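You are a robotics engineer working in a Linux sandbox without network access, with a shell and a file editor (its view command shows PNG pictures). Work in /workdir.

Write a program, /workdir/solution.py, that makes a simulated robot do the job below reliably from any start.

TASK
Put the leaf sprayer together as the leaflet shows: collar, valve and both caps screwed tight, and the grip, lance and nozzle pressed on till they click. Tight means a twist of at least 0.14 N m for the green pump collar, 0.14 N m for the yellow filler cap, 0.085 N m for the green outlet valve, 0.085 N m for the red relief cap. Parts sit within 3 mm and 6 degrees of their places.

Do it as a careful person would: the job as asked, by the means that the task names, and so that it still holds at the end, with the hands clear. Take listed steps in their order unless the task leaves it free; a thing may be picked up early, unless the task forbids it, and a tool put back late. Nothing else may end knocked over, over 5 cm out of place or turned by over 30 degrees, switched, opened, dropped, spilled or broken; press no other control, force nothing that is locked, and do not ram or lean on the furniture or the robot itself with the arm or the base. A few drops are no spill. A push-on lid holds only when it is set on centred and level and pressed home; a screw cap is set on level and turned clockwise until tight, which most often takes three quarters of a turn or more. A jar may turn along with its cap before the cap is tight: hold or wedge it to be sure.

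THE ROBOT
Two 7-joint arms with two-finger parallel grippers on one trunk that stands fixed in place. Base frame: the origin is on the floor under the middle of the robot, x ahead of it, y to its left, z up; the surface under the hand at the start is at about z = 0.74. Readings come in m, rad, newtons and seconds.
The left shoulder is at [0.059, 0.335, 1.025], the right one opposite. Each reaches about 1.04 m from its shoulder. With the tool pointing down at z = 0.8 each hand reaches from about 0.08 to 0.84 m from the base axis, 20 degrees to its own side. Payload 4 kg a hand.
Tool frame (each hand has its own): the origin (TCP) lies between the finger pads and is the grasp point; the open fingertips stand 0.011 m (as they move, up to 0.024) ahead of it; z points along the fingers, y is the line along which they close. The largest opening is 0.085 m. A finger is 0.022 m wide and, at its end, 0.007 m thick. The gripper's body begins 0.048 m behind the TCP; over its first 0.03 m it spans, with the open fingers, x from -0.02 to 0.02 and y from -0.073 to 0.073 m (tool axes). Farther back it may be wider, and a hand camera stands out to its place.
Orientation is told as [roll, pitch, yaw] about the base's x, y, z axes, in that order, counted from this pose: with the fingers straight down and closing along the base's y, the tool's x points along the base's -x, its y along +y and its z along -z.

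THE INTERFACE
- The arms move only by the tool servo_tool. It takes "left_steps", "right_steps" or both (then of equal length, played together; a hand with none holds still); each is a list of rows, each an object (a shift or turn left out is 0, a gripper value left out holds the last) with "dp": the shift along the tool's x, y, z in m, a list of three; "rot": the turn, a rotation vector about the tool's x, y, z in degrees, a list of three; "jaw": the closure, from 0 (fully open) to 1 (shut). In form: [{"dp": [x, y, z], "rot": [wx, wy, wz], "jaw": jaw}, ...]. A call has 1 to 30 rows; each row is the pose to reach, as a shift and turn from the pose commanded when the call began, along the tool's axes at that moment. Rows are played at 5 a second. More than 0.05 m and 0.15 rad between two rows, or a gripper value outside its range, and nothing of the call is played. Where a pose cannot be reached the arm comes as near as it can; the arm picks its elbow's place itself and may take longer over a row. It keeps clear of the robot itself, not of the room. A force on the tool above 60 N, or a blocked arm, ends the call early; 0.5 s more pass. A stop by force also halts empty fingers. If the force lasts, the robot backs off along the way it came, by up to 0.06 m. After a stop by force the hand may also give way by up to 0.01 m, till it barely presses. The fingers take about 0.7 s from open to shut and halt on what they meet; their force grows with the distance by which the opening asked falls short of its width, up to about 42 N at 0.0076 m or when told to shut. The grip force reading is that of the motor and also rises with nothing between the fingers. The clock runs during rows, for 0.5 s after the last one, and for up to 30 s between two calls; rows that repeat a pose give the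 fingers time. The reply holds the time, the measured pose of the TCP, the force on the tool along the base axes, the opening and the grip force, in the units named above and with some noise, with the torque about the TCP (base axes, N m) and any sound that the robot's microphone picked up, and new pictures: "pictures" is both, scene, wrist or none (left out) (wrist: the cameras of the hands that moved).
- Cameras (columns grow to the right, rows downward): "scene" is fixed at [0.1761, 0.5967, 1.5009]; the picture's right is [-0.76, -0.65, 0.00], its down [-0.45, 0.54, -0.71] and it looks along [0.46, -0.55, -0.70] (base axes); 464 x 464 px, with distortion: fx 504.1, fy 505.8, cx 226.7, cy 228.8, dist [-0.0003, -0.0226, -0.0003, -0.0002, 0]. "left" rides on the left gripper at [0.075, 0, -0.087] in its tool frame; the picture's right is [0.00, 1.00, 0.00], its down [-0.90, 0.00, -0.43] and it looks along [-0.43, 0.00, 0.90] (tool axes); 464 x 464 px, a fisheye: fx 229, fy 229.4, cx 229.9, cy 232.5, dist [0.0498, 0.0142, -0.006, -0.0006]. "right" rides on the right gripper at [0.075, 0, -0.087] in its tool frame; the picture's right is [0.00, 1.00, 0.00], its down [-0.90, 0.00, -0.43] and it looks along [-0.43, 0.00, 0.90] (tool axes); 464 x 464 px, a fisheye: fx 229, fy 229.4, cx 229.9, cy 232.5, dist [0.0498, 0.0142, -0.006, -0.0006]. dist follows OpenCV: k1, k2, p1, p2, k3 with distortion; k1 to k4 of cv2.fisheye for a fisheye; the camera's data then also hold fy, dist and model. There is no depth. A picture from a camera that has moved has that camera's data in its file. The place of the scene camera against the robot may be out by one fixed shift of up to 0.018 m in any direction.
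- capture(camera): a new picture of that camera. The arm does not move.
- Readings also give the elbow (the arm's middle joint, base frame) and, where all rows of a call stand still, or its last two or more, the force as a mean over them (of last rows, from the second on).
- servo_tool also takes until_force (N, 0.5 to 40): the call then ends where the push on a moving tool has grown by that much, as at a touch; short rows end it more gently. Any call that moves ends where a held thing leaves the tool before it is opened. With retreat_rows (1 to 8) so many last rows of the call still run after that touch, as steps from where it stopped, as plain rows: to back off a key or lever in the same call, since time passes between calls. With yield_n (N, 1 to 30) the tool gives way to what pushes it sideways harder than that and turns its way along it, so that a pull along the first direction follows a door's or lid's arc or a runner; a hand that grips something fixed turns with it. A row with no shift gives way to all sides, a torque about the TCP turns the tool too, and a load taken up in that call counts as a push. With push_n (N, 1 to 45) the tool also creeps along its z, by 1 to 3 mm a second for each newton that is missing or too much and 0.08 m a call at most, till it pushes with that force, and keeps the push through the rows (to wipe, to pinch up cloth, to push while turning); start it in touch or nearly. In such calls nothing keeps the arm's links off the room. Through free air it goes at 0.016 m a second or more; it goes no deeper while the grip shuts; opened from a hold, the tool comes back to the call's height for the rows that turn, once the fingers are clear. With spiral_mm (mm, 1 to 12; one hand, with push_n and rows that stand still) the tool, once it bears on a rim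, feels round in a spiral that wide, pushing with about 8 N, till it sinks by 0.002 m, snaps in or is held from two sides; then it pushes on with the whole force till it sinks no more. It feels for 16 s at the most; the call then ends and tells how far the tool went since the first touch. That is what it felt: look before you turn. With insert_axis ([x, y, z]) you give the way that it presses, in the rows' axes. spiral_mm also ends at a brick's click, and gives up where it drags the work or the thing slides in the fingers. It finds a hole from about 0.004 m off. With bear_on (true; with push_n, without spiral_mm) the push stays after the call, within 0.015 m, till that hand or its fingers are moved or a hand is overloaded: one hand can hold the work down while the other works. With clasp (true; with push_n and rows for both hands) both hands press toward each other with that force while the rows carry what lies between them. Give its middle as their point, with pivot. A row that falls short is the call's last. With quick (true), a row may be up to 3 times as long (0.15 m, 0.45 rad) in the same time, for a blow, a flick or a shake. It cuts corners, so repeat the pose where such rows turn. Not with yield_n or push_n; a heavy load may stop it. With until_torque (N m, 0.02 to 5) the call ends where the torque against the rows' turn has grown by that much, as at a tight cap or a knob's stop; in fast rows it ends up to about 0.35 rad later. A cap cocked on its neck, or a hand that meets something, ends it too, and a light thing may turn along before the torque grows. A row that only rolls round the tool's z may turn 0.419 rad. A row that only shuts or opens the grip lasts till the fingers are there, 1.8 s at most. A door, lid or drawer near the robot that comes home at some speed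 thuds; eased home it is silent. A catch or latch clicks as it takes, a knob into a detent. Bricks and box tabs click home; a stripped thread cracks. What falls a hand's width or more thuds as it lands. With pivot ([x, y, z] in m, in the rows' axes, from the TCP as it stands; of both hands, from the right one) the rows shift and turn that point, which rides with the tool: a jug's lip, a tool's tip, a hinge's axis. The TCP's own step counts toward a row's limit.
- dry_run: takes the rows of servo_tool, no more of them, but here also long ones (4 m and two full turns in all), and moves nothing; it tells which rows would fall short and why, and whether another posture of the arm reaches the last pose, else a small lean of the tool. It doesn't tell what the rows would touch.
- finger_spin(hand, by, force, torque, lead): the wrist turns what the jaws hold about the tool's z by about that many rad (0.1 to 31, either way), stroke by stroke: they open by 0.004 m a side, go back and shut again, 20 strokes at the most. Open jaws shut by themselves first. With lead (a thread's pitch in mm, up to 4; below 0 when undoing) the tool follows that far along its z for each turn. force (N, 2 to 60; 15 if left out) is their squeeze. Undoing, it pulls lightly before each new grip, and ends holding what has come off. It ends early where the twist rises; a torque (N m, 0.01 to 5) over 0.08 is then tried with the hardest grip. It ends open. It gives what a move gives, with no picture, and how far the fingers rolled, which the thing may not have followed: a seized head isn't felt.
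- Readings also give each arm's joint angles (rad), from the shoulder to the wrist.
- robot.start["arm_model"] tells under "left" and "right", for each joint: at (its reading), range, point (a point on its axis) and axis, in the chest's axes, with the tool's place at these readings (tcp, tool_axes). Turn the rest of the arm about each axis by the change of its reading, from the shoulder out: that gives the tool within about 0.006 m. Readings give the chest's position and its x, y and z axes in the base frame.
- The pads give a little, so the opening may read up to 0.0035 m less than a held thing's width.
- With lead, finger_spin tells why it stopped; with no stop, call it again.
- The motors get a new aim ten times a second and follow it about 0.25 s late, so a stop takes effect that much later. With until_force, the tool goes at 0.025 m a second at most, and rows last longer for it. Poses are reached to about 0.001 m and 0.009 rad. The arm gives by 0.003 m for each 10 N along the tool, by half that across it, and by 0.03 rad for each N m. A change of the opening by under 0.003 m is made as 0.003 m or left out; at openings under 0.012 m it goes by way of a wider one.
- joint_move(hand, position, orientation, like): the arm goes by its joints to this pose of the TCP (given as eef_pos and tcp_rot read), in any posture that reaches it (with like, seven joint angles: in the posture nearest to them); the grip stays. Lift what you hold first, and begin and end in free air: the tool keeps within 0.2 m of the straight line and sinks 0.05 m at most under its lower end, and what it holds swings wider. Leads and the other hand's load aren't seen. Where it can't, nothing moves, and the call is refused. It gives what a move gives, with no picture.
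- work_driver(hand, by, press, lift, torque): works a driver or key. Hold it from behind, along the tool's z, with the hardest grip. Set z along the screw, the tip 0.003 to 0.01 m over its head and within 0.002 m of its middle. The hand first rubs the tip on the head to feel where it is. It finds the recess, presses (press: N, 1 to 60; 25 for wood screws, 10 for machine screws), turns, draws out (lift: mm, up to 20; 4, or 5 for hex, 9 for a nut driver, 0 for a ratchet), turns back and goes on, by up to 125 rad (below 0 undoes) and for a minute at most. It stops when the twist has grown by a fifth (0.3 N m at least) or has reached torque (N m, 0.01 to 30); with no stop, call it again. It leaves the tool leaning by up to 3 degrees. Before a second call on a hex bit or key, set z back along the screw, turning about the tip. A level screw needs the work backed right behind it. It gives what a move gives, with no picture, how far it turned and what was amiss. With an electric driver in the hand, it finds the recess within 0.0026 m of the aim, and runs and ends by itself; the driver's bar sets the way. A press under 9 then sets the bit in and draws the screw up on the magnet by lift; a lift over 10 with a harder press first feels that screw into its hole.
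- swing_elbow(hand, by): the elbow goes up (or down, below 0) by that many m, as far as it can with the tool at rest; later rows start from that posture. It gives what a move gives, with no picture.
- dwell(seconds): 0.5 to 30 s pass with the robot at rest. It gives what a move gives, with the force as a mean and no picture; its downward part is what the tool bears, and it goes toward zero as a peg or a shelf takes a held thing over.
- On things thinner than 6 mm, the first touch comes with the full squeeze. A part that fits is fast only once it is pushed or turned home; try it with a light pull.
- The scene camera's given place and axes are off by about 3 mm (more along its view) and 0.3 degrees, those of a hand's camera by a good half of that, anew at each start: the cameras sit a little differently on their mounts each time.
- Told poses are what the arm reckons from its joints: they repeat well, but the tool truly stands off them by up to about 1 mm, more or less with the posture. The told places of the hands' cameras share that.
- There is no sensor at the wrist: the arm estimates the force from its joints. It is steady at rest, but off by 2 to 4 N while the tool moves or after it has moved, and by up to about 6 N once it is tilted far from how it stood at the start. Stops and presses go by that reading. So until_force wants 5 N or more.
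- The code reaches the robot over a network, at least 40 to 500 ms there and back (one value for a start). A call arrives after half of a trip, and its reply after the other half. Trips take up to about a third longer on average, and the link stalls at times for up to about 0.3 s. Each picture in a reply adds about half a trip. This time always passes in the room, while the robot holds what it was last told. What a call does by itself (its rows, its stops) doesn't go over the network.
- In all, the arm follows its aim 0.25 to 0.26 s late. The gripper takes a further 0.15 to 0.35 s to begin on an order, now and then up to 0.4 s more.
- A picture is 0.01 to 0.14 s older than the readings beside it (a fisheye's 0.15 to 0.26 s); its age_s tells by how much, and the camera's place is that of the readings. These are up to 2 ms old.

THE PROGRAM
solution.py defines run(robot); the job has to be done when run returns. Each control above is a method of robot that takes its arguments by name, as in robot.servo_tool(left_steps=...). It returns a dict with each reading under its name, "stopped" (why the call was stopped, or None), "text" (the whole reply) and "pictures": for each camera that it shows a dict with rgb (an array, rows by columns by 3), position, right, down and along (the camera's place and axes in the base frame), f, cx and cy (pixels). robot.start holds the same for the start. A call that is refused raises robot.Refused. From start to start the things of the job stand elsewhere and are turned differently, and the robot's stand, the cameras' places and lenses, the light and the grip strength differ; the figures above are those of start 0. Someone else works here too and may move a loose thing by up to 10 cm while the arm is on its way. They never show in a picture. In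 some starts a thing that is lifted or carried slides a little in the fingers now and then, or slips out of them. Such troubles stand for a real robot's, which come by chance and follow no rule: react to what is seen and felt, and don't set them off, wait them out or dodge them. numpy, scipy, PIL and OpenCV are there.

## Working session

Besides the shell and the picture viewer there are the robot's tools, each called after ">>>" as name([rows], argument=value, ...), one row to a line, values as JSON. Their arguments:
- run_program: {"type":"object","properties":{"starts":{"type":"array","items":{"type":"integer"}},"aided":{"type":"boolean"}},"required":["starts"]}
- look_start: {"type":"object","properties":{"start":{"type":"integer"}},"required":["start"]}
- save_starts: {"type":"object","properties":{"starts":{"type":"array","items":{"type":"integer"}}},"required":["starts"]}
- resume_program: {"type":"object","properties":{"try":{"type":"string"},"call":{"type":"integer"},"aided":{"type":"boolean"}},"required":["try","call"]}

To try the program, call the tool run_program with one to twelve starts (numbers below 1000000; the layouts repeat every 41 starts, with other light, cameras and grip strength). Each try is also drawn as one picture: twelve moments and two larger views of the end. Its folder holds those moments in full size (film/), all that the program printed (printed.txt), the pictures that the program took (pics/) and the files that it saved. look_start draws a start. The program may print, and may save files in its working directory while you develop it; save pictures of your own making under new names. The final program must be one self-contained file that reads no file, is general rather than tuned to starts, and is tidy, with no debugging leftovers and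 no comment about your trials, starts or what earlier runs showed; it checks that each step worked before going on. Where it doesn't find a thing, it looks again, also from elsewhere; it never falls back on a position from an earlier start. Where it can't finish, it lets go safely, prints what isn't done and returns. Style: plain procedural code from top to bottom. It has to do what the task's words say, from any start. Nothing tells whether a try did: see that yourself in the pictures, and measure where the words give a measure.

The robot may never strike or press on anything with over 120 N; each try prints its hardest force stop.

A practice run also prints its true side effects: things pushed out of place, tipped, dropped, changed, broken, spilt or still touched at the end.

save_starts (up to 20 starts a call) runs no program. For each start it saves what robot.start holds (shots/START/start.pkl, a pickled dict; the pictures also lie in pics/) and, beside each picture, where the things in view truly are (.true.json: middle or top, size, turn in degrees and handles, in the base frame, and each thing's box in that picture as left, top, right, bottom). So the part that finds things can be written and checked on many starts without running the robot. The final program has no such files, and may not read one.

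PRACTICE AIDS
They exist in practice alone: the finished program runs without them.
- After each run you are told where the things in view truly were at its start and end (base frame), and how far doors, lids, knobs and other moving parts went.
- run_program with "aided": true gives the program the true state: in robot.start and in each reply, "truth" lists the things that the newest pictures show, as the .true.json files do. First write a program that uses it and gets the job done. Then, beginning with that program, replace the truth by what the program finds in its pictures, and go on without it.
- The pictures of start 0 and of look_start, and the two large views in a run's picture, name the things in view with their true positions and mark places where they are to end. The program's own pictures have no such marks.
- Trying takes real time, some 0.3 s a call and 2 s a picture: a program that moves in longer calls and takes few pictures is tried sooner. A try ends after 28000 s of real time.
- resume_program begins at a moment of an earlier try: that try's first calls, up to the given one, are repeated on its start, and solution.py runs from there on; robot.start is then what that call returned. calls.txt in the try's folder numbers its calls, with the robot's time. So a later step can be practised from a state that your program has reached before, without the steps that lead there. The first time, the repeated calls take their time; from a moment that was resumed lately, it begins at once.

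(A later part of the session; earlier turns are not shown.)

```bash
cd /workdir; cat src/h_plan.py src/e_vision.py
```

```text
# ---------------------------------------------------------------- choosing grasps

def band_grasps(name, z0, z1, width, lean, depth):
    """The shallowest grasps at this lean that touch half, three quarters and all of a band, with their prices."""
    full, across = min(z1 - z0 - 1, 16), depth * np.sin(np.radians(lean))
    axis, wanted = np.arange(z0 + 0.25, z1, 0.5)[:, None] * Z, [max(share * full, 4.5) for share in (0.5, 0.75, 1)]
    solids = part_hull(name)[:-len(SPOUT) if name == "nozzle" else None]
    levels = np.arange(z0 - 8, z1 + 8) if abs(lean) > 90 or z1 < height(name) / 1.9 else np.arange(z1 + 8, z0 - 8, -1)
    for level in levels:
        G = pose((-across, 17.55 * (name == "seal"), level)) @ turn(Y, lean) @ DOWNWARD @ pose(-tip(width) * Z)
        x, _, z = carry(inverse(G), axis).T
        contact = 0.5 * ((abs(x) < 10) & (z < tip(width) - 0.5) & (z > tip(width) - 36)).sum()
        if wanted and contact >= wanted[0]:
            wanted = [length for length in wanted if length > contact]
            if all(clearance(solids, carry(G, hand_shape(width + 1)[1]) + by * Z, 1) > -0.1 for by in (-1, 1)):
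                price = 5 * max(1 - contact / full, 0) + abs(lean) / 16 + (depth == 1)
                yield SimpleNamespace(price=price, lean=lean, pose=G, width=width)


@functools.lru_cache(None)
def grasps(name):
    """The ways to hold a part, cheapest first: the tool's lean, its pose in the part's frame, and its opening.

    The seal is pinched by its wall, all else across its axis.
    """
    found = []
    for lean in [0] + [sign * a for a in (4, 8, 16, 24, 34, 45, 56, 68, 80, 90, 120, 135, 150) for sign in (1, -1)]:
        for depth in (1, 4, 7, 11) if abs(lean) > 30 else (4,):
            for band in PARTS[name]["bands"]:
                found += band_grasps(name, *band, PARTS[name]["width"], lean, depth)
    return sorted([g for g in found if name != "seal" or abs(g.lean) < 30], key=lambda g: g.price)


@functools.lru_cache(None)
def odd_grasps(name):
    """Ways to hold a part that serve only to get it out of a tight spot: by any of its sections, or end to end."""
    found, length = [], round(height(name))
    if name in ("seal", "ball"):
        return found
    for z0, z1, radius in (s for s in PARTS[name]["sections"] if len(s) == 3):
        for z in np.arange(z0, z1 - 7, 20):
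            for lean in (0, 24, -24, 56, -56, 90, -90, 120, -120):
                found += list(band_grasps(name, z, min(z + 20, z1), round(2 * radius), lean, 3))[-1:]
    if length < 65:
        G = pose(length / 2 * Z) @ turn(X, 90) @ DOWNWARD @ pose((4 - tip(length)) * Z)
        found.append(SimpleNamespace(price=7, lean=90, pose=G, width=length))
    return sorted(found, key=lambda g: g.price)


def backed(T, by):
    return T @ pose(-by * Z)


def slant(tool):
    return angle(tool[:3, 2], -Z)


def crowding(T, width, extra, solids, own=NOTHING, bold=False):
    """A price for how near the hand comes to things as it opens by extra at T and backs away; None if it touches."""
    shut, wide = (hand_shape(width + by, 0 if bold else 4)[1] for by in (1, extra))
    floor, things = solids[:2], solids[2:]
    room = 8
    for U, points in ((T, shut), (T, wide), (backed(T, 18), wide), (backed(T, 40), wide)):
        seen = carry(U, points)
        if clearance(floor, seen, 2) < 0.7 or clearance(own, seen, 2) < (-0.2 if points is shut else 1.5):
            return None
        room = min(room, clearance(things, seen, 8))
        if room < (0 if bold else 1.2):
            return None
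    return (8 - room) / (2 if bold else 5)


def spins(T, G):
    """The grasp G turned round the axis of a part at T: turns and tool poses, without those from below."""
    lying = abs(T[2, 2]) < 0.8
    for spin in heading(-T[2, :3]) * lying + np.arange(0, 360, 15):
        tool = T @ turn(Z, spin) @ G
        if tool[2, 2] < 0.1:
            yield spin, tool


def placings(hand, G, width, targets):
    """The tool poses within reach that bring a part, held in the grasp G, to one of the targets."""
    found = [SimpleNamespace(target=t, spin=spin, tool=tool, width=width, q=posture(hand, tool), checked=False)
             for t in targets for spin, tool in ([(0, t.pose @ G)] if t.fixed else spins(t.pose, G))]
    return [place for place in found if place.q is not None]


def room_to_place(hand, place, solids):
    """The price of the crowding where a part is set down; None if the hand cannot do it."""
    tool, rise = place.tool, place.target.rise
    if reachable(hand, [tool, backed(tool, 45), shifted(tool, rise * Z)]) is None:
        return None
    for up in np.arange(10, rise, 15):
        if clearance(solids, carry(shifted(tool, up * Z), hand_shape(place.width)[1]), 3) < 2:
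            return None
    return crowding(tool, place.width, 7, solids)


def best_placing(hand, places, q, solids, limit=np.inf):
    """The price and the placing that is cheapest from the posture q; no placing if none is under the limit."""
    best = None
    for price, place in sorted(((effort(hand, p.q, q) + p.target.price, p) for p in places), key=lambda p: p[0]):
        if price >= limit:
            break
        if not place.checked:
            place.checked, place.crowding = True, room_to_place(hand, place, solids)
        if place.crowding is not None and price + place.crowding < limit:
            limit, best = price + place.crowding, place
    return limit, best


def plan_move(name, choices, targets, bold):
    """The best hand, grasp and opening with which to take a loose part to one of the targets, or None.

    A target tells the part's lowest pose, the height that it is lowered from, a price, and whether its turn is fixed.
    A bold plan does without the room that is otherwise kept in reserve.
    """
    P, solids, best, limit = state.loose[name], obstacles(name), None, np.inf
    own, sided = placed(P, part_hull(name)), name == "nozzle"
    for grasp in choices:
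        if grasp.price + 0.5 >= limit:
            continue
        tools = [(spin, tool) for spin, tool in spins(P, grasp.pose) if slant(tool) < 66]
        for hand in HANDS:
            base = grasp.price + 0.8 * (state.at_work == other(hand))
            picks = [(spin, tool, posture(hand, tool, beyond=0.8 * bold)) for spin, tool in tools]
            picks = [(base + effort(hand, q) + slant(tool) / 25, spin, tool, q)
                     for spin, tool, q in picks if q is not None]
            places, taken = None, 0
            for price, spin, tool, q in sorted(picks, key=lambda p: p[0]):
                if taken == (8 if sided else 2) or price >= limit:
                    break
                if reachable(hand, [tool, backed(tool, 45), shifted(tool, 35 * Z)], 0.8 * bold) is None:
                    continue
                G = turn(Z, spin) @ grasp.pose
                if sided or places is None:
                    places = placings(hand, G, grasp.width, targets)
                for extra in (16, 9) if places else ():
                    tight = crowding(tool, grasp.width, extra, solids, own, bold)
                    if tight is not None:
                        taken, price = taken + 1, price + tight + (extra < 16)
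                        rest, place = best_placing(hand, places, q, solids, limit - price)
                        if place:
                            limit = price + rest
                            best = SimpleNamespace(hand=hand, grasp=G, width=grasp.width, extra=extra, targets=targets)
                        break
    return best


def plan_place(hand, targets):
    """The best placing for what the hand holds, or None."""
    name, H = state.held[hand]
    return best_placing(hand, placings(hand, inverse(H), state.width, targets), joints(hand), obstacles(name))[1]


def neck_targets(name):
    part = PARTS[name]
    low = (part["rest"] if "twist" in part else part.get("home", part["rest"])) + part["drop"]
    return [SimpleNamespace(pose=state.tank @ on_neck(name, low), rise=part["mouth"] + HOVER - low, price=0,
                            fixed=name == "nozzle", final=True)]


def free_places(count):
    """Clear spots on the table or the board, in front of the tank where both arms reach."""
    things = obstacles()[2:]
    places = [np.array([x, y, floor_under((x, y, 0))]) for x in range(400, 620, 20) for y in range(-300, 301, 25)]
    places = [p for p in places if len(set(floors_near(p, 50))) == 1 and p[2] <= BOARD_TOP]
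    room = np.minimum(distances(things, np.array(places) + 10 * Z).min(0), 110)
    merits = room - [np.hypot(p[0] - 480, p[1]) / 8 for p in places]
    chosen = []
    for k in np.argsort(-merits):
        if len(chosen) < count and all(np.linalg.norm(places[k] - p) > 90 for p in chosen):
            chosen.append(places[k])
    return chosen


def stopovers(name, lying):
    """Targets at which a part can be set down, to be taken up again in a better grasp."""
    radius = max(s[2] for s in PARTS[name]["sections"])
    if lying:
        poses = [(at_rest(name, (90, radius + up), place, yaw), up / 3)
                 for place in free_places(2) for yaw in (130, 180, 230) for up in (1, 9)]
    else:
        poses = [(pose(place + Z), 0) for place in free_places(3)]
    return [SimpleNamespace(pose=T, rise=2 * HOVER, price=price, fixed=False, final=False) for T, price in poses]


def plan_fetch(name):
    """A plan that takes a loose part to its neck, or else to a stopover; None if there is none."""
    upright, lying = stopovers(name, False), stopovers(name, True)
    tries = [(grasps, targets, bold) for bold in (False, True) for targets in (neck_targets(name), upright, lying)]
    for choices, targets, bold in tries + [(odd_grasps, lying + upright, True)]:
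        plan = plan_move(name, choices(name), targets, bold)
        if plan:
            return plan
    return None


def pushing_tools(hand, point, way, own):
    """Poses of the shut hand, upright ones first, with its fingertips just behind a part and as low as the point."""
    points = hand_shape(0, 1)[1]
    for lean, swing_by, yaw in itertools.product((0, 22, 44), (0, 50, -50), range(0, 360, 45)):
        hinge = turn(Z, swing_by)[:3, :3] @ np.cross(outward(hand, point), Z)
        T = pose(point) @ turn(hinge, lean) @ turn(Z, heading(way) + yaw) @ DOWNWARD @ pose(-tip(0) * Z)
        T = shifted(T, (point[2] - carry(T, points)[:, 2].min()) * Z)
        if (lean or not swing_by) and posture(hand, shifted(T, -20 * way), beyond=0.8) is not None:
            starts = (shifted(T, -back * way) for back in range(12, 90, 3))
            yield from itertools.islice((U for U in starts if clearance(own, carry(U, points), 2) > 1.5), 1)


def plan_push(name):
    """The hand, and its first and last pose, to push a part to where it lies freer and nearer; or None."""
    P, solids, points = state.loose[name], obstacles(name), hand_shape(0, 1)[1]
    body, own, centre = carry(P, part_skin(name)), placed(P, part_hull(name)), middle(name, P)
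    room = min(clearance(solids, body + 2 * Z), 1.5) - 1
    ways = [turn(Z, a)[:3, 0] for a in range(0, 360, 15)]
    ways = [way for way in ways if all(clearance(solids, body + 2 * Z + far * way) > room for far in (8, 20, 35, PUSH))]
    merits = [clearance(solids[2:], body + PUSH * way, 60) - np.hypot(*(centre + PUSH * way - 500 * X)[:2]) / 3
              for way in ways]
    for way in (ways[k] for k in np.argsort(merits)[::-1]):
        for share, up, hand in itertools.product((0.5, 0.15, 0.85), (2.5, 11), HANDS):
            point = np.r_[carry(P, share * height(name) * Z)[:2], body[:, 2].min() + up]
            for start in pushing_tools(hand, point, way, own) if point[2] < body[:, 2].max() - 4 else ():
                end = shifted(start, (PUSH + 3) * way)
                tools = [backed(start, 45), backed(start, 20), start, *line(start, end, 12), backed(end, 45)]
                if (reachable(hand, tools, 0.8) is not None and clearance(own, carry(backed(start, 20), points), 2) > 1
                        and all(clearance(solids, carry(T, points), 2) > 1.2 for T in tools)):
                    return SimpleNamespace(hand=hand, start=start, end=end)
    return None


def plan_stroke(name):
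    """The best hand and grasp to turn a cap, the turn at which to begin, and how far the hand can go clockwise."""
    P, solids, best = state.tank @ on_neck(name, PARTS[name]["home"]), obstacles(name), None
    for grasp in grasps(name):
        base = grasp.price + abs(grasp.lean) / 16
        if abs(grasp.lean) > 30 or best and base + 1 >= best.price:
            continue
        tools = [P @ turn(Z, yaw) @ grasp.pose for yaw in range(0, 360, 10)]
        postures = {hand: [reachable(hand, [tool, backed(tool, 40)]) for tool in tools] for hand in HANDS}
        clear = [any(postures[hand][k] is not None for hand in HANDS)
                 and all(clearance(solids, carry(tool, hand_shape(grasp.width + extra)[1]), 4) > 3 for extra in (0, 9))
                 for k, tool in enumerate(tools)]
        for hand in HANDS:
            arc = []
            for k in range(72, -1, -1):
                q = postures[hand][k % 36]
                usable = q is not None and abs(q[5]) > 0.4 and clear[k % 36] and k > 0
                if arc and not (usable and abs(q - arc[-1][1]).max() < 0.4):
                    span = 10 * (arc[0][0] - arc[-1][0])
                    price = base + 300 / (span + 1) + 0.8 * (state.at_work == other(hand))
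                    if span >= 30 and (not best or price < best.price):
                        best = SimpleNamespace(price=price, hand=hand, grasp=grasp.pose, yaw=10 * arc[0][0], span=span)
                    arc = []
                if usable:
                    arc.append((k, q))
    return best


# ---------------------------------------------------------------- seeing

def developed(hand, shot):
    """A picture from a hand camera, with what is needed to measure in it."""
    axes = np.array([shot["right"], shot["down"], shot["along"]], float)
    told = pose(np.multiply(shot["position"], 1000), axes.T)
    return SimpleNamespace(hand=hand, rgb=np.float32(shot["rgb"]), told=told,
                           focal=np.array([shot["f"], shot["fy"]]), centre=np.array([shot["cx"], shot["cy"]]),
                           lens=np.r_[shot["dist"][::-1], 1], hands=np.vstack([hand_solids(h) for h in HANDS]))


def camera(picture):
    return picture.told @ state.mount[picture.hand]


def project(picture, points):
    p = carry(inverse(camera(picture)), points)
    off_axis = np.arctan2(np.hypot(p[..., 0], p[..., 1]), p[..., 2])[..., None]
    return picture.centre + picture.focal * unit(p[..., :2]) * off_axis * np.polyval(picture.lens, off_axis ** 2)


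def sight(picture, pixels):
    """The directions in which the camera sees these pixels."""
    p, table = (pixels - picture.centre) / picture.focal, np.linspace(0, 1.5, 300)
    off_axis = np.interp(np.linalg.norm(p, axis=-1, keepdims=True), table * np.polyval(picture.lens, table ** 2), table)
    return np.concatenate([unit(p) * np.sin(off_axis), np.cos(off_axis)], -1) @ camera(picture)[:3, :3].T


def in_frame(picture, pixels):
    inside = ((pixels > 3) & (pixels < np.array(picture.rgb.shape[1::-1]) - 4)).all(-1)
    return inside & (np.linalg.norm((pixels - picture.centre) / picture.focal, axis=-1) < 1.14)


def shades(picture, pixels):
    """The colours at a table of pixels, as shares of white."""
    rgb = cv2.remap(picture.rgb, np.float32(pixels), None, cv2.INTER_LINEAR, borderMode=cv2.BORDER_REPLICATE)
    return rgb / state.white[picture.hand]


def likeness(colour, rgb):
    """From 0 to 1: how well a table of shades matches the colour."""
    h, s, v = cv2.split(cv2.cvtColor(np.float32(rgb), cv2.COLOR_RGB2HSV))
    return np.clip(0.5 + np.minimum.reduce(COLOURS[colour](np.where(h > 290, h - 360, h), s, v)), 0, 1)


def circle(frame, z, r, kind):
    """Points on a rim, their tangents and their kind."""
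    a = np.linspace(0, 2 * np.pi, int(14 + 1.3 * r), endpoint=False)
    radial = np.c_[np.cos(a), np.sin(a), 0 * a]
    return carry(frame, r * radial + z * Z), np.cross(Z, radial) @ frame[:3, :3].T, np.full(len(a), kind, "U8")


@functools.lru_cache(None)
def drawing(name):
    """What the camera can make out of a thing: its rims, its turned pieces and its solids."""
    if name == "tank":
        r, rims, pieces = 9, [circle(pose((*neck, 0)), *bore, "hole") for neck, bore in BORES.items()], []
        for a, across, along in ((0, 60, 100), (90, 100, 60), (180, 60, 100), (270, 100, 60)):
            frame = turn(Z, a) @ pose((across - r, 0, TANK_HEIGHT - r)) @ turn(X, 90)
            pieces.append((frame, (r - along, along - r, r), "white"))
        solids = [box(-60, 60, r - 100, 100 - r, 0, TANK_HEIGHT - r),
                  box(r - 60, 60 - r, -100, 100, 0, TANK_HEIGHT - r),
                  box(r - 60, 60 - r, r - 100, 100 - r, 0, TANK_HEIGHT)]
        solids += [placed(frame, cylinder(r, *section[:2]))[0] for frame, section, _ in pieces]
        solids += [cylinder(NECKS[neck][-1][2], TANK_HEIGHT, bore[0], *neck) for neck, bore in BORES.items()]
        return rims, pieces, np.array(solids)
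    pieces = turned_pieces(name)
    rims = [circle(frame, z, r, colour) for frame, s, colour in pieces
            for z, r in ((s[0], s[2]), (s[1], s[-1]))[len(s) - 3:]]
    rims += [circle(np.eye(4), z, r, "coral" if name == "seal" else "hole") for z, r in PARTS[name]["holes"]]
    return rims, pieces, part_solids(name)


def outline(name, eye):
    """The edges of a thing as seen from the eye, in its own frame: points, outward directions and kinds.

    The kind is the thing's colour (or "plain") on its silhouette, "hole" on the rim of a dark hole, else "inner".
    """
    if name == "ball":
        centre = height(name) / 2 * Z
        facing = pose(centre, Rotation.align_vectors([eye - centre], [Z])[0].as_matrix())
        points, _, kinds = circle(facing, 0, height(name) / 2, "blue")
        return points, unit(points - centre), kinds
    rims, pieces, solids = drawing(name)
    curves = list(rims)
    for frame, s, colour in pieces:
        e, z = carry(inverse(frame), eye), np.linspace(s[0], s[1], int((s[1] - s[0]) / 3.5) + 3)[1:-1, None]
        slope = (s[-1] - s[2]) / (s[1] - s[0])
        cosine = (s[2] + slope * (e[2] - s[0])) / (np.hypot(e[0], e[1]) + 1e-9)
        for side in (1, -1) if abs(cosine) < 1 else ():
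            a = np.arctan2(e[1], e[0]) + side * np.arccos(cosine)
            radial = np.array([np.cos(a), np.sin(a), 0])
            curves.append((carry(frame, (s[2] + slope * (z - s[0])) * radial + z * Z),
                           np.tile(frame[:3, :3] @ (Z + slope * radial), (len(z), 1)), np.full(len(z), colour, "U8")))
    points, tangents, kinds = map(np.concatenate, zip(*curves))
    rays = unit(points - eye)
    out = unit(np.cross(tangents, rays))
    plus, minus = (hidden(solids, eye, eye + 3 * (points + side * out - eye)) for side in (0.8, -0.8))
    hole = kinds == "hole"
    flip = np.where(hole, (out * np.cross(tangents, Z)).sum(1) < 0, plus & ~minus)
    out[flip] *= -1
    kinds[(plus == minus) & ~hole] = "inner"
    keep = ~hidden(solids, eye, points - 0.5 * rays, -0.25) & ((name != "tank") | (kinds != "inner"))
    return points[keep], out[keep], kinds[keep]


def in_view(things, T, picture, blockers):
    """The edge points of the things (names and poses in the frame T) that the picture should show.

    Gives the points in that frame, their pixels, their outward directions in the picture, their kinds,
    and the share of all edge points that they make up.
    """
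    eye, found, count = camera(picture)[:3, 3], [], 0
    for name, P in things.items():
        points, out, kinds = outline(name, carry(inverse(T @ P), eye))
        points, out, count = carry(P, points), out @ P[:3, :3].T, count + len(points)
        for neighbour, Q in things.items():
            if neighbour != name and neighbour not in ("seal", "ball"):
                keep = ~hidden(placed(Q, drawing(neighbour)[2]), carry(inverse(T), eye), points, -0.3)
                points, out, kinds = points[keep], out[keep], kinds[keep]
        found.append((points, out, kinds))
    points, out, kinds = map(np.concatenate, zip(*found))
    world = carry(T, points)
    pixels = project(picture, world)
    normals = unit(project(picture, carry(T, points + out)) - pixels)
    keep = in_frame(picture, pixels) & ~hidden(picture.hands, eye, world, 1.2) & ~hidden(blockers, eye, world)
    return points[keep], pixels[keep], normals[keep], kinds[keep], keep.sum() / max(count, 1)


def across_edges(picture, pixels, normals, kinds, offsets):
    """Along lines across the edges: the shades, and their likeness to each edge's own colour."""
    rgb = shades(picture, pixels[:, None] + normals[:, None] * offsets[:, None])
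    own = np.zeros(rgb.shape[:2])
    for colour in set(kinds) & set(COLOURS):
        own[kinds == colour] = likeness(colour, rgb[kinds == colour])
    return rgb, own


def matches(things, T, picture, blockers, reach, in_colour=True):
    """Pairs the edge points with edges in the picture within about reach pixels, and weighs each pair."""
    points, pixels, normals, kinds, _ = in_view(things, T, picture, blockers)
    kinds[np.isin(kinds, [] if in_colour else list(COLOURS))] = "plain"
    if not len(points):
        return points, pixels, normals, kinds, np.zeros(0)
    offsets = np.arange(-1.5 * reach - 2, 1.5 * reach + 2.1, 0.5)
    rgb, own = across_edges(picture, pixels, normals, kinds, offsets)
    slope = 2 * ndimage.gaussian_filter1d(rgb, 1.1 + reach / 12, axis=1, order=1)
    light = slope.mean(2)
    strength = np.sqrt(light ** 2 + 2 * ((slope - light[..., None]) ** 2).sum(2))
    coloured = np.isin(kinds, list(COLOURS))
    inside, outside = (own[:, np.clip(np.arange(len(offsets)) + by, 0, len(offsets) - 1)] for by in (-3, 4))
    gate = np.where(coloured[:, None], 0.12 + 0.88 * inside * (1 - 0.8 * outside), 0.5 if reach < 5 else 0.25)
    gate[kinds == "hole"] = light[kinds == "hole"] > 0
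    peak = (strength >= np.roll(strength, 1, 1)) & (strength > np.roll(strength, -1, 1))
    merit = peak * gate * np.tanh(strength / 0.09)
    best, row = (merit * np.exp(-(offsets / reach) ** 2))[:, 1:-1].argmax(1) + 1, np.arange(len(points))
    before, at, after = (strength[row, best + k] for k in (-1, 0, 1))
    found = offsets[best] + np.clip(0.25 * (before - after) / np.minimum(before - 2 * at + after, -1e-9), -0.25, 0.25)
    return points, pixels + normals * found[:, None], normals, kinds, merit[row, best]


def astray(picture, T, pair):
    """By how many pixels each edge point stands outside the edge that it was paired with."""
    points, pixels, normals = pair[:3]
    return ((project(picture, carry(T, points)) - pixels) * normals).sum(1)


def fit(things, T, pictures, blockers, slack, pivot=None, reaches=(9, 6, 3, 2, 1.5), with_camera=False):
    """Moves the frame T till the edges of the things lie on those in the pictures.

    slack: how far it may be off, in mm along and in degrees about the axes of the pose pivot.
    with_camera: the place of the camera on its hand is put right too.
    """
    pivot = T if pivot is None else pivot
    slack = np.r_[slack, 0.4, [1.5, 1.5, 1.5, 0.15, 0.15, 0.15] if with_camera else []]
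    x, lever = np.zeros(len(slack)), inverse(pivot) @ T

    def moved(x):
        if with_camera:
            state.mount[pictures[0].hand] = nudged(np.eye(4), x[7:])
        return pivot @ nudged(np.eye(4), x[:6]) @ lever

    def misfit(x):
        T = moved(x)
        return np.concatenate([astray(picture, T, pair) + x[6] * (pair[3] != "hole") * (pair[3] != "inner")
                               for picture, pair in zip(pictures, pairs)])

    for reach in reaches:
        pairs = [matches(things, moved(x), picture, blockers, reach) for picture in pictures]
        weights, r, step = np.concatenate([pair[-1] for pair in pairs]), misfit(x), 0 * x
        J = np.array([(misfit(x + 0.02 * d) - r) / 0.02 for d in np.eye(len(x))]).T
        for spread in np.array([1, 0.7, 0.5, 0.35, 0.35, 0.35]) * reach:
            w = weights / (1 + ((r + J @ step) / spread) ** 2) * 1.5 / (1 + reach)
            prior = 1 / (slack ** 2 + (x + step) ** 2 / 6)
            step = np.linalg.solve(J.T * w @ J + np.diag(prior), -J.T * w @ r - prior * x)
        x = x + step
    return moved(x)


def overlap(name, T, picture, blockers):
    """A rough measure, from 0 to 1, of how well a patch of the part's colour fills its silhouette."""
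    _, pixels, normals, kinds, share = in_view({name: np.eye(4)}, T, picture, blockers)
    coloured = np.isin(kinds, list(COLOURS))
    if coloured.sum() < 6:
        return 0
    own = across_edges(picture, pixels, normals, kinds, np.array([-3.5, -1.5, 1.5, 3.5]))[1][coloured]
    return (own @ [0.5, 0.5, -0.5, -0.5]).mean() * share ** 0.3


def support(things, T, pictures, blockers, in_colour=True):
    """From 0 to 1: how closely the edges of the things lie on edges (of the right colour) in the pictures."""
    votes = weights = 0
    for picture in pictures:
        pair = matches(things, T, picture, blockers, 2, in_colour)
        kinds, nearness = pair[3], 200 / np.linalg.norm(camera(picture)[:3, 3] - T[:3, 3])
        vote = np.minimum(pair[4] * np.where(np.isin(kinds, ("plain", "inner")), 2, 1.2), 1)
        vote = vote / (1 + (astray(picture, T, pair) / 1.3) ** 4)
        weight = np.where(kinds == "inner", 0.3, 1) * nearness
        votes, weights = votes + weight @ np.where(kinds == "inner", 0.4 + 0.6 * vote, vote), weights + weight.sum()
    return votes / (weights + 3)


def share_shown(things, T, picture, blockers):
    return in_view(things, T, picture, blockers)[-1]
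```

```bash
cd /workdir; cat src/b_geom.py; cat dev/log.py; cat dev/sim.py; cat dev/final.py dev/snap.py dev/pics.py
```

```text
# ---------------------------------------------------------------- geometry

def unit(v):
    return v / np.sqrt(np.square(v).sum(-1, keepdims=True) + 1e-24)


def pose(p=(0, 0, 0), R=np.eye(3)):
    T = np.eye(4)
    T[:3, :3], T[:3, 3] = R, p
    return T


def turn(axis, degrees):
    """A pose that turns about an axis through the origin."""
    return pose(R=cv2.Rodrigues(np.radians(np.multiply(axis, degrees)))[0])


def inverse(T):
    return pose(-T[:3, 3] @ T[:3, :3], T[:3, :3].T)


def carry(T, points):
    return np.asarray(points, float) @ T[:3, :3].T + T[:3, 3]


def shifted(T, by):
    return pose(T[:3, 3] + by, T[:3, :3])


def nudged(T, step):
    """T shifted by step[:3] (mm) and turned about its own origin by step[3:] (degrees)."""
    return pose(T[:3, 3] + step[:3], turn(step[3:6], 1)[:3, :3] @ T[:3, :3])


def swung(T, point, degrees):
    """T turned about the upright line through the point."""
    return pose(point) @ turn(Z, degrees) @ pose(-point) @ T


def angle(a, b):
    return np.degrees(np.arccos(np.clip(np.dot(a, b), -1, 1)))


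def gap(A, B):
    """Distance (mm) and angle (degrees) between two poses."""
    return np.linalg.norm(A[:3, 3] - B[:3, 3]), angle(1, (np.sum(A[:3, :3] * B[:3, :3]) - 1) / 2)


def heading(v):
    return np.degrees(np.arctan2(v[1], v[0]))


def wrapped(degrees):
    return (degrees + 180) % 360 - 180


def line(A, B, step=40, bend=8):
    """Poses on the straight way from A to B, without A."""
    far, bent = gap(A, B)
    n = int(max(far / step, bent / bend)) + 1
    whole = np.r_[B[:3, 3] - A[:3, 3], Rotation.from_matrix(B[:3, :3] @ A[:3, :3].T).as_rotvec(degrees=True)]
    return [nudged(A, whole * k / n) for k in range(1, n + 1)]


# A solid is a row: its pose (3 x 4), its three half sizes, and 1 for a cylinder or 0 for a box.

def box(x0, x1, y0, y1, z0, z1, curved=0):
    low, high = np.array([x0, y0, z0], float), np.array([x1, y1, z1], float)
    return np.r_[pose((low + high) / 2)[:3].ravel(), abs(high - low) / 2, curved]


def cylinder(r, z0, z1, x=0, y=0):
    return box(x - r, x + r, y - r, y + r, z0, z1, 1)


def placed(T, solids):
    solids = np.array(solids, float).reshape(-1, 16)
    frames = T[:3, :3] @ solids[:, :12].reshape(-1, 3, 4)
    frames[:, :, 3] += T[:3, 3]
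    return np.c_[frames.reshape(-1, 12), solids[:, 12:]]


def within(solids, points):
    """The points in the frame of each solid."""
    frames = solids[:, :12].reshape(-1, 3, 4)
    return (points - frames[:, None, :, 3]) @ frames[:, :, :3]


def distances(solids, points):
    """Signed distance from each solid to each point."""
    p = abs(within(solids, points))
    curved = solids[:, 15] > 0
    p[curved, :, 0] = np.hypot(p[curved, :, 0], p[curved, :, 1])
    p[curved, :, 1] = 0
    p -= solids[:, None, 12:15]
    return np.linalg.norm(np.maximum(p, 0), axis=2) + np.minimum(p.max(2), 0)


def clearance(solids, points, enough=25):
    """The least distance between the solids and the points, counted up to enough."""
    groups = np.resize(points, (len(points) // 24 + 1, 24, 3))
    centres = groups.mean(1)
    near = distances(solids, centres) < np.sqrt(np.square(groups - centres[:, None]).sum(2).max(1)) + enough
    if not near.any():
        return enough
    return min(enough, distances(solids[near.any(1)], groups[near.any(0)].reshape(-1, 3)).min())


def hidden(solids, eye, points, grow=0.0):
    """Which of the points lie behind a solid as seen from the eye."""
    if len(solids) > 8 and len(points):
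        centre = points.mean(0)
        spread = np.linalg.norm(points - centre, axis=1).max()
        along = np.linspace(eye, centre, 16)
        room = np.linspace(0, spread, 16) + np.linalg.norm(centre - eye) / 30 + abs(grow) * 2
        solids = solids[(distances(solids, along) < room).any(1)]
    o = within(solids, eye[None])
    d = within(solids, points) - o + 1e-9
    half = solids[:, None, 12:15] + grow
    a, b = (-half - o) / d, (half - o) / d
    a, b = np.minimum(a, b).T, np.maximum(a, b).T
    enter, leave = np.maximum(np.maximum(a[0], a[1]), a[2]).T, np.minimum(np.minimum(b[0], b[1]), b[2]).T
    dd = d[..., 0] ** 2 + d[..., 1] ** 2
    closest = -(o[..., 0] * d[..., 0] + o[..., 1] * d[..., 1]) / dd
    spread = closest ** 2 - (o[..., 0] ** 2 + o[..., 1] ** 2 - half[..., 0] ** 2) / dd
    spread = np.where(solids[:, 15:] > 0, np.sqrt(np.maximum(spread, 0)), np.inf)
    enter, leave = np.maximum(enter, closest - spread), np.minimum(leave, closest + spread)
    return ((enter < leave) & (enter < 1) & (leave > 0)).any(0)


def skin(solids, spacing, grow=0):
    """Points that cover the surface of the solids."""
    points = []
    for s in solids:
        axes = [np.linspace(-h, h, int(2 * h / spacing) + 2) for h in s[12:15] + grow]
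        p = np.stack(np.meshgrid(*axes), -1).reshape(-1, 3)
        p = p[(abs(p) > s[12:15] + grow - 1e-6).any(1)]
        if s[15]:
            p[:, :2] = unit(p[:, :2]) * abs(p[:, :2]).max(1, keepdims=True)
        points.append(carry(s[:12].reshape(3, 4), p))
    return np.vstack(points)


# ---------------------------------------------------------------- the hand and the arm

def tip(width):
    """How far the fingertips stand ahead of the TCP at this opening."""
    return np.sqrt(57.5 ** 2 - (width / 2 - 5.5) ** 2) - 33


def link(y0, z0, y1, z1, half_thickness, half_width):
    length = np.hypot(y1 - y0, z1 - z0)
    T = pose((0, y0, z0)) @ turn(X, np.degrees(np.arctan2(y0 - y1, z1 - z0)))
    return placed(T, box(-half_width, half_width, -half_thickness, half_thickness, -3, length + 3))[0]


@functools.lru_cache(None)
def hand_shape(width, spare=4):
    """The hand at this opening in its tool frame: its solids, and points on its skin, with room to spare behind."""
    y, z = width / 2, tip(width)
    finger = [box(-11, 11, y, y + 7.5, z - 38, z), box(-8, 8, y + 7, y + 13.5, z - 38, z - 6)]
    links = [link(y + 9, z - 34, y + 25, z - 50, 6, 13), link(y + 25, z - 50, 59 + width / 20, -64 - width / 4, 6, 13),
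             link(y + 7, z - 45, 13, -77, 5, 19), link(59 + width / 20, -64 - width / 4, 30, -84, 6, 13)]
    finger, links = [np.vstack([s, placed(turn(Z, 180), s)]) for s in (finger, links)]
    body = np.array([box(-20, 20, -22, 22, -70, -48), box(-32, 32, -40, 40, -100, -66), cylinder(40, -160, -96),
                     cylinder(46, -330, -160), box(-58, -30, -19, 19, -123, -83), box(35, 84, -46, 46, -166, -128)])
    camera_case = np.array([box(60, 97, -18, 18, -118, -81)])
    points = [skin(finger, 5), skin(links, 9, spare / 4), skin(body[:1], 9), skin(body[1:], 15, spare),
              skin(camera_case, 10, spare)]
    return np.vstack([finger, links, body]), np.vstack(points)


def mirrored(hand, T):
    """The right arm is the mirror image of the left one."""
    return T * np.outer([1, -1, 1, 1], [1, -1, 1, 1]) if hand == "right" else T


def wrist(T):
    return T[:3, 3] - WRIST_TO_TCP * T[:3, 2]


def headroom(T):
    """How far the middle of the wrist is from what hangs over the table."""
    x, _, z = wrist(T)
    return np.hypot(max(SHELF_FRONT - x, 0), max(SHELF_BOTTOM - z, 0))


def posture(hand, T, like=None, beyond=0):
    """Joint angles, elbow up, that put the tool at T, or None. With like: the nearest ones, whatever the limits.

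    The limits leave some room in reserve; beyond tells what share of it may be used.
    """
    T = mirrored(hand, T)
    w = wrist(T) - SHOULDER
    far = np.linalg.norm(w)
    from_body = min(np.hypot(*wrist(T)[:2]), np.hypot(w[0], w[1] + 2 * SHOULDER[1]))  # the trunk and the other shoulder
    roomy = from_body > 195 - 15 * beyond and headroom(T) > 70 - 8 * beyond
    if like is None and not (roomy and 290 - 10 * beyond < far < REACH + 12 * beyond):
        return None
    q1 = -np.arctan2(w[1], w[0])
    q4 = np.arccos(np.clip((far ** 2 - UPPER_ARM ** 2 - FOREARM ** 2) / (2 * UPPER_ARM * FOREARM), -1, 1))
    q2 = np.arccos(w[2] / far) - np.arctan2(FOREARM * np.sin(q4), UPPER_ARM + FOREARM * np.cos(q4))
    c, s, cp, sp = np.cos(q1), np.sin(q1), np.cos(q2 + q4), np.sin(q2 + q4)
    M = np.array([[cp * c, -cp * s, -sp], [s, c, 0], [sp * c, -sp * s, cp]]) @ T[:3, :3]
    found = []
    for bend in (1, -1):
        q5, q7 = np.arctan2(bend * M[1, 2], bend * M[0, 2]), np.arctan2(-bend * M[2, 1], bend * M[2, 0])
        q = np.array([q1, q2, 0, q4, q5, bend * np.arccos(np.clip(M[2, 2], -1, 1)), q7])
        if like is not None:
            found.append(q + 2 * np.pi * np.round((like - q) / (2 * np.pi)))
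        elif (abs(q) < JOINT_LIMITS + 0.12 * beyond).all():
            return q
    return min(found, key=lambda q: abs(q - like).sum(), default=None)


def tool_pose(hand, q):
    q = np.degrees(q)
    T = pose(SHOULDER) @ turn(Z, -q[0]) @ turn(Y, q[1]) @ pose(UPPER_ARM * Z) @ turn(Z, q[2]) @ turn(Y, q[3])
    T = T @ pose(FOREARM * Z) @ turn(Z, q[4]) @ turn(Y, q[5]) @ turn(Z, q[6] + 180) @ pose(WRIST_TO_TCP * Z)
    return mirrored(hand, T)


# ---- development logging
import pickle, time, traceback, copy, os
np.set_printoptions(suppress=True, precision=1, linewidth=200)
TRUE={'seal':'pump seal','barrel':'pump barrel','ball':'valve ball','plunger':'pump plunger','collar':'green pump collar','grip':'black pump grip','poppet':'relief poppet','strainer':'filler strainer','red cap':'red relief cap','yellow cap':'yellow filler cap','dip tube':'dip tube','valve':'green outlet valve','lance':'brass lance','filter':'nozzle filter','nozzle':'orange nozzle'}
D=SimpleNamespace(f=None,n=0,pic=0,truth={},depth=0,step='')
def L(*a):
    if D.f is None: D.f=open('log.txt','a')
    D.f.write('%6.1f '%state.reading['time']+' '*D.depth+' '.join(str(x) for x in a)+'\n'); D.f.flush()
def snapshot(): return {k:v for k,v in vars(state).items() if k not in('robot','album','reading')}|{'reading':{k:v for k,v in state.reading.items() if k not in('pictures',)}}
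class Spy:
    def __init__(s,r): s.r=r; s.Refused=r.Refused; s.start=r.start
    def __getattr__(s,c):
        def call(**k):
            r=getattr(s.r,c)(**k); D.n+=1
            if r.get('truth'): D.truth={t['name']:t for t in r['truth']}
            if c=='capture': return r
            h=k.get('hand') or ('left' if 'left_steps' in k else 'right' if 'right_steps' in k else state.at_work or 'left')
            old,state.reading=state.reading,r; T=measured(h)
            p=carry(inverse(state.tank),T[:3,3]) if state.tank is not None else T[:3,3]
            L('#%d'%D.n,c[:5],h[0],len(k.get(h+'_steps',[])),{a:b for a,b in k.items() if a.startswith(('until','push','spir'))} or '','p',p,'sl %.0f yaw %.1f'%(slant(T),heading(T[:3,1])),'F',force(h),'Tz %.2f'%r[h+'_ft_torque'][2],'w %.1f'%opening(h),'q',joints(h)[[1,2,5,6]],
              'HEARD %s'%r['heard'] if r.get('heard') else '','STOP '+r['stopped'][:150] if r['stopped'] else '')
            for l in r['text'].split('\n'):
                if 'leant' in l: L('LEANT',l); print('#%d'%D.n,l)
            if headroom(T)<62: L('HEADROOM %.0f'%headroom(T))
            if r['stopped']: open('stops.txt','a').write('#%d %s\n'%(D.n,r['text']))
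            return r
        return call
def tdiff(name,T):
    t=D.truth.get(TRUE[name])
    if not t or T is None: return ''
    return 'err %s tilt %.0f/%d'%(carry(T,[7*(name=='nozzle'),0,height(name)/2])-np.array(t['centre'])*1000,angle(T[:3,2],Z),t['tilt'])+(' yaw %.0f/%d'%(heading(T[:3,0]),t['yaw']) if name=='nozzle' else '')
def ttank():
    t=D.truth.get('sprayer tank')
    return t and pose([t['centre'][0]*1000,t['centre'][1]*1000,BOARD_TOP])@turn(Z,t['yaw']+90)@pose((0,25.5,0))
def tseat(name):
    t=D.truth.get(TRUE[name]); K=ttank()
    return '' if not t or K is None else 'TRUE seat %s tilt %d relyaw %d'%(carry(inverse(K),np.array(t['centre'])*1000)-[*PARTS[name]['neck'],height(name)/2],t['tilt'],rel(name)[0])
def rel(name):
    t,k=D.truth.get(TRUE[name]),D.truth.get('sprayer tank')
    return t and k and (wrapped(t['yaw']-k['yaw']),k['yaw'],round(t['centre'][2]*1000-BOARD_TOP-height(name)/2,1))
def wrap(fn,after=None,enter=False):
    f=globals()[fn]
    def g(*a,**k):
        if enter: L('>',fn,*[x for x in a if isinstance(x,(str,int,float))]); D.depth+=1
        t=time.process_time()
        try: r=f(*a,**k)
        except Trouble as e: L('TROUBLE in',fn,e); raise
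        finally: D.depth-=enter
        if after: L(fn,after(r,*a),'cpu %.1f'%(time.process_time()-t))
        return r
    globals()[fn]=g
_dev=developed
def developed(hand,shot):
    p=_dev(hand,shot); D.pic+=1; p.id=D.pic; os.makedirs('snap',exist_ok=True)
    pickle.dump(dict(snapshot(),picture=dict(vars(p),rgb=np.uint8(p.rgb)),truth=D.truth,step=D.step),open('snap/%03d.pkl'%D.pic,'wb')); L('picture',D.pic); return p
_sup=support
def support(*a): D.sup=_sup(*a); return D.sup
def _tank(r,*a):
    K=ttank(); return '%s sup %.2f at %s %.1f'%(r,D.sup,state.tank[:3,3],heading(state.tank[:3,0]))+('' if K is None else ' err %s %.1f'%(state.tank[:3,3]-K[:3,3],wrapped(heading(state.tank[:3,0])-heading(K[:3,0]))))
wrap('track_tank',_tank)
wrap('look_closely',lambda r,n,p:'%s sup %.2f %s'%(r,D.sup,tdiff(n,state.loose[n])))
wrap('look_at_spout',lambda r,n,p:'%s sup %.2f %s exact yaw %.1f'%(r,support({n:np.eye(4)},state.loose[n],[p],screens(n)),tdiff(n,state.loose[n]),heading(state.loose[n][:3,0])))
_lih=look_in_hand
def look_in_hand(h,p,m):
    n,H=state.held[h]; r=_lih(h,p,m); H2=state.held[h][1]; c=(tip(state.width)-6)*Z; M=H2@inverse(H)
    L('look_in_hand','sup %.2f'%support({n:np.eye(4)},measured(h)@H2,[p],NOTHING),'moved',carry(M,c)-c,Rotation.from_matrix(M[:3,:3]).as_rotvec(degrees=True),tdiff(n,measured(h)@H2),'| before',tdiff(n,measured(h)@H)); return r
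wrap('look_at_rod',lambda r,p:'%s sup %.2f top %s %s'%(r,D.sup,carry(state.mounted['plunger'],109*Z),tdiff('plunger',state.tank@state.mounted['plunger'])))
_fit=fit
def fit(*a,**k): D.fit=_fit(*a,**k); return D.fit
wrap('look_at_seat',lambda r,n,p:'%s %s tilt %.1f sup %.2f %s'%(r,(inverse(state.tank@state.mounted[n])@D.fit)[:3,3],angle(D.fit[:3,2],Z),D.sup,tseat(n)))
wrap('feel_for_hole',lambda r,h:r,True)
wrap('search_parts',lambda r,ns,p:'missing %s'%[n for n in ns if n not in state.loose])
wrap('plan_move',lambda r,n,c,t,b:r and '%s slant %.0f lean %.0f w %d+%d%s%s'%(r.hand,slant(state.loose[n]@r.grasp),slant(r.grasp),r.width,r.extra,' BOLD'*b,' ODD'*(c is not grasps(n))))
wrap('plan_stroke',lambda r,n:r and '%s lean %.0f yaw %d span %d'%(r.hand,slant(r.grasp),r.yaw,r.span))
wrap('tank_follows',lambda r,*a:'%.1f turned %.0f rel %s'%(r,state.turned[D.step]+a[2],rel(D.step)))
wrap('lower',lambda r,*a:'z %.1f'%r)
wrap('calibrate',lambda r,h:'%s %s white %s'%(state.mount[h][:3,3],Rotation.from_matrix(state.mount[h][:3,:3]).as_rotvec(degrees=True)*10,state.white[h]))
for fn in 'survey take insert set_down screw stroke check_seat search_round recover put_away park find_tank relocate_tank'.split(): wrap(fn,enter=True)
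wrap('press',lambda r,*a:r,True)
wrap('travel')
_mount=mount
def mount(name):
    D.step=name; os.makedirs('snap',exist_ok=True); k=0
    while os.path.exists('snap/step_%s_%d.pkl'%(name,k)): k+=1
    pickle.dump(dict(snapshot(),call=D.n),open('snap/step_%s_%d.pkl'%(name,k),'wb')); L('=== MOUNT',name,'call',D.n); _mount(name)
_run=run
def run(robot):
    t=time.time()
    try:
        _run(Spy(robot))
        if D.truth:
            seen={}; ps=[]
            for k in range(3): ps+=view(carry(state.tank,150*Z),170,unlike=ps,slope=35); seen.update(D.truth)
            D.truth=seen
            for n in state.mounted: L('FINAL',n,tseat(n))
            L('FINAL tank',rel('tank' if 0 else 'collar'))
            for h in HANDS: park(h)
    except Exception: L(traceback.format_exc()); print(traceback.format_exc()[-600:])
    L('END real %.0f cpu %.0f'%(time.time()-t,time.process_time()))
"""Kinematic dry run of the whole job without vision: checks planning and routing on the true layouts."""
import sys,time,glob,os; sys.path.insert(0,'/workdir/dev')
for f in sorted(glob.glob('/workdir/src/[a-z]_*.py')): exec(compile(open(f).read(),f,'exec'))
import warnings; warnings.simplefilter('ignore')
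import cam,truth as TR,pickle
np.set_printoptions(suppress=True,precision=2,linewidth=170)
TRUE={'seal':'pump seal','barrel':'pump barrel','ball':'valve ball','plunger':'pump plunger','collar':'green pump collar','grip':'black pump grip','poppet':'relief poppet','strainer':'filler strainer','red cap':'red relief cap','yellow cap':'yellow filler cap','dip tube':'dip tube','valve':'green outlet valve','lance':'brass lance','filter':'nozzle filter','nozzle':'orange nozzle'}
class Fake:
    class Refused(Exception): pass
    def __init__(s,n):
        s.start=cam.start(n); s.r=dict(s.start); state.reading=s.r; s.T={h:measured(h) for h in HANDS}; s.name=None; s.turned=0; s.notes=[]; s.jm=0
        for h in HANDS: s.r[h+'_ft_torque']=[0,0,0]
    def put(s,h,T,q=None):
        if q is None:
            q0=posture(h,s.T[h],np.array(s.r[h+'_joint angles'])); dq=abs(posture(h,T,q0)-q0).max()
            if dq>.6: s.notes.append('%s WHIRL %.1f'%(s.name,dq))
        s.T[h]=T; s.r=dict(s.r); s.r[h+'_eef_pos']=T[:3,3]/1000; s.r[h+'_tcp_rot']=Rotation.from_matrix((T@DOWNWARD)[:3,:3]).as_euler('xyz'); q=s.r[h+'_joint angles']=posture(h,T,np.array(s.r[h+'_joint angles'] if q is None else q))
        far=np.linalg.norm(mirrored(h,T)[:3,3]-WRIST_TO_TCP*mirrored(h,T)[:3,2]-SHOULDER)
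        if far>730 or (abs(q)>JOINT_LIMITS+[0,0,0,.05,.6,.12,.17]).any(): s.notes.append('%s LIMIT %s %.0f'%(s.name,q,far))
        if headroom(T)<63: s.notes.append('%s HEAD %.0f'%(s.name,headroom(T)))
        if state.tank is not None and s.name:
            c=clearance(obstacles(s.name),carry(T,hand_shape(round(opening(h)))[1]),2)
            if c<-2.5 and not s.pushing: s.notes.append('%s HIT %.1f'%(s.name,c))
    def servo_tool(s,**k):
        s.pushing=sys._getframe(3).f_code.co_name in('press','stroke','wind','lower'); s.r=dict(s.r,stopped=None,heard='click' if sys._getframe(3).f_code.co_name=='press' else None,text='')
        for h in HANDS:
            t0=s.r[h+'_ft_torque'][2]; T0=s.T[h]; rows=k.get(h+'_steps',[]); assert len(rows)<=30; zc=PARTS[s.name]['rest'] if 'until_force' in k and sys._getframe(3).f_code.co_name=='lower' and h in state.held else None
            for r in rows:
                T=T0@pose(np.array(r.get('dp',[0,0,0]))*1000,Rotation.from_rotvec(r.get('rot',[0,0,0]),degrees=True).as_matrix()); g=gap(T,s.T[h])
                assert g[0]<50 and (g[1]<8.59 or g[1]<24 and angle(T[:3,2],s.T[h][:3,2])<.01 and g[0]<.01),g
                if opening(h)<PARTS[s.name or 'ball']['width']+1 and s.pushing and h not in state.held:
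                    s.turned+=wrapped(heading(s.T[h][:3,1])-heading(T[:3,1])); s.r[h+'_ft_torque']=[0,0,max(0,s.turned-720)*.013]
                else: s.r[h+'_ft_torque']=[0,0,0]
                if 'jaw' in r: s.r[h+'_grip_width']=((s.w if sys._getframe(3).f_code.co_name=='take' else PARTS[s.name]['width']) if r['jaw']==1 else FULL_OPENING*(1-r['jaw']))/1000
                s.put(h,T); s.r['time']+=.2
                if zc is not None and (inverse(state.tank)@T@state.held[h][1])[2,3]<zc+1: s.r['stopped']='force'; break
                if 'until_torque' in k and s.r[h+'_ft_torque'][2]>k['until_torque']+t0: s.r['stopped']='torque'; s.r['text']="row's line"; break
        s.r['time']+=.7; return s.r
    def joint_move(s,hand,position,orientation,like): s.put(hand,pose(np.array(position)*1000,Rotation.from_euler('xyz',orientation).as_matrix())@DOWNWARD,like); s.jm+=1; s.r['time']+=8; return s.r
    def swing_elbow(s,**k): return s.r
    def dwell(s,**k): return s.r
def photograph(hand): return SimpleNamespace(hand=hand,told=measured(hand)@pose(CAMERA))
def track_tank(*p): return True
def tank_follows(h,a,d): return min(d,max(0,F.turned-720))
def look_closely(n,p):
    T=state.loose[n]
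    if n in F.moved:
        c=middle(n,T); way=min(resting_ways(n),key=lambda w:abs(w[0]-angle(T[:3,2],Z))); state.loose[n]=at_rest(n,way,np.r_[c[:2],floor_under(c)],heading(T[:3,2]),79*(way[0]>0)); F.moved.remove(n)
    return True
def look_in_hand(h,p,m): return True
def look_at_rod(p): state.mounted['plunger']=on_neck('plunger',57.9)@turn(Z,rng.uniform(0,360))@turn(Y,6); return True
def look_at_seat(n,p): return True
def search_round(n,p): return False
def pushing(hand,T,n): return T
_sd=set_down
def set_down(h,t): F.moved.append(state.held[h][0]); F.notes.append('stage '+state.held[h][0]); _sd(h,t)
_mount=mount
def mount(n): F.name=n; F.turned=0; _mount(n)
_take=take
def look_at_spout(n,p): return True
def take(n,pl,lk):
    if n=='nozzle': F.notes.append('nozzle %s lean %d'%(pl.hand,slant(pl.grasp)))
    if slant(pl.grasp)>30 and n not in('valve','nozzle'): F.notes.append('%s lean %d'%(n,slant(pl.grasp)))
    F.w=pl.width; _take(n,pl,lk)
_ps=plan_stroke
def plan_stroke(n):
    r=_ps(n); F.notes.append('%s:%s'%(n[0],r and (round(slant(r.grasp)),r.span))); return r
def survey():
    t=TR.truth(N); state.tank=state.board=pose(np.array([*t['sprayer tank']['centre'][:2],0])*1000+[0,25.5,BOARD_TOP]); park('left'); park('right'); state.at_work='left'
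    for n,tn in TRUE.items():
        if tn not in t: F.notes.append('unseen '+n); c=carry(state.tank,(136,-110,0)); tilt=0
        else: c=np.array(t[tn]['centre'])*1000; tilt=0 if n=='ball' else t[tn]['tilt']
        way=min(resting_ways(n),key=lambda w:abs(w[0]-tilt)); 
        for k in range(30):
            T=at_rest(n,way,np.r_[c[:2],floor_under(c)],rng.uniform(0,360),rng.choice([79,-79]))
            if not way[0] or clearance(obstacles(n)[1:],carry(T,part_skin(n)),2)>-1: break
        state.loose[n]=T
for a in sys.argv[1:]:
    N=int(a)%100; rng=np.random.default_rng(int(a)); t=time.time(); F=Fake(N); F.moved=[]; print('== start',a,flush=True); run(F)
    notes=[x for i,x in enumerate(F.notes) if i==0 or x[:12]!=F.notes[i-1][:12] or 'lean' in x]
    print('  tank',state.tank[:2,3],'cpu %.0f sim %.0f jm %d'%(time.time()-t,F.r['time'],F.jm),notes,flush=True)
import sys,glob,re,numpy as np
HOME={'seal':115,'barrel':35,'ball':39,'plunger':58,'collar':105,'grip':155,'poppet':93,'strainer':70,'red cap':100.4,'yellow cap':101,'dip tube':15,'valve':100,'lance':147,'filter':225,'nozzle':225}
for f in sorted(glob.glob(f'/workdir/runs/{sys.argv[1]}/log.txt')):
    out=[]; t=open(f).read()
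    for n,v,tl,y in re.findall(r'FINAL ([a-z ]+) TRUE seat \[([^]]*)\] tilt (\d+) relyaw (-?\d+)',t):
        v=np.array(v.split(),float); v[2]-=HOME[n]
        if n=='nozzle': v[0]+=7; out.append('nozyaw %s'%y)
        if np.hypot(*v[:2])>(3.3 if n=='valve' else 1.6) or abs(v[2])>1.1 or int(tl)>2: out.append('%s %s tilt %s'%(n,v.round(1).tolist(),tl))
    turned={}; step=None
    for l in t.split('\n'):
        if '=== MOUNT' in l: step=l.split('MOUNT ')[1][0]
        m=re.search(r'tank_follows \S+ turned (\d+)',l)
        if m: turned[step]=int(m[1])
    k=re.search(r'FINAL tank \(\S+ (\S+),',t)
    print(f.split('/')[-2],len(re.findall('FINAL.*TRUE',t)),*out,list(turned.values()),'tank',k and float(k[1])+90,re.findall('END.*',t))
exec(open('/workdir/dev/vt.py').read())
def snap(run,k):
    d=pickle.load(open(f'/workdir/runs/{run}/snap/{k:03d}.pkl','rb'))
    for a,b in d.items():
        if a not in('picture','truth','step'): setattr(state,a,b)
    p=SimpleNamespace(**d['picture']); p.rgb=np.float32(p.rgb); p.truth=d['truth']; p.step=d['step']; state.album=[]; return p
"""pics.py run:pattern ... : shows the pictures taken just before log lines that match, with the model drawn in."""
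import sys,re; sys.path.insert(0,'/workdir/dev')
exec(open('/workdir/dev/snap.py').read()); from mont import mont
def before(run,pat):
    k=None;out=[]
    for l in open(f'/workdir/runs/{run}/log.txt'):
        m=re.search(r'picture (\d+)',l)
        if m: k=int(m[1])
        elif re.search(pat,l): out.append((k,l.strip()))
    return out
def state_of(p,name):
    for h,(n,H) in state.held.items():
        if n==name: return measured(h)@H,NONE
    if name in state.loose: return state.loose[name],screens(name)
    if name in state.mounted: return state.tank@state.mounted[name],NONE
    return None,None
if __name__=='__main__':
    ims=[]
    for a in sys.argv[1:]:
        run,pat=a.split(':',1)
        ks=[(int(k),'') for k in pat.split(',')] if re.fullmatch(r'[\d,]+',pat) else before(run,pat)
        for k,l in ks:
            p=snap(run,k); print(run,k,l[:150]); T,B=state_of(p,p.step)
            im=cv2.resize(np.uint8(p.rgb)[:,:,::-1].copy(),(320,320),interpolation=cv2.INTER_AREA); ims.append(label(im,f'{run[4:]} {k} {p.step}'))
            if T is not None:
                _,px,*_=in_view({p.step:np.eye(4)},T,p,B); c=project(p,middle(p.step,T))
                ims.append(draw(p,{p.step:np.eye(4)},T,B,size=320,half=max(50,np.ptp(px,axis=0).max()/2+20) if len(px) else 80,centre=c))
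            else: ims.append(np.zeros((320,320,3),np.uint8))
    mont(ims,4,'/tmp/m.png')
```

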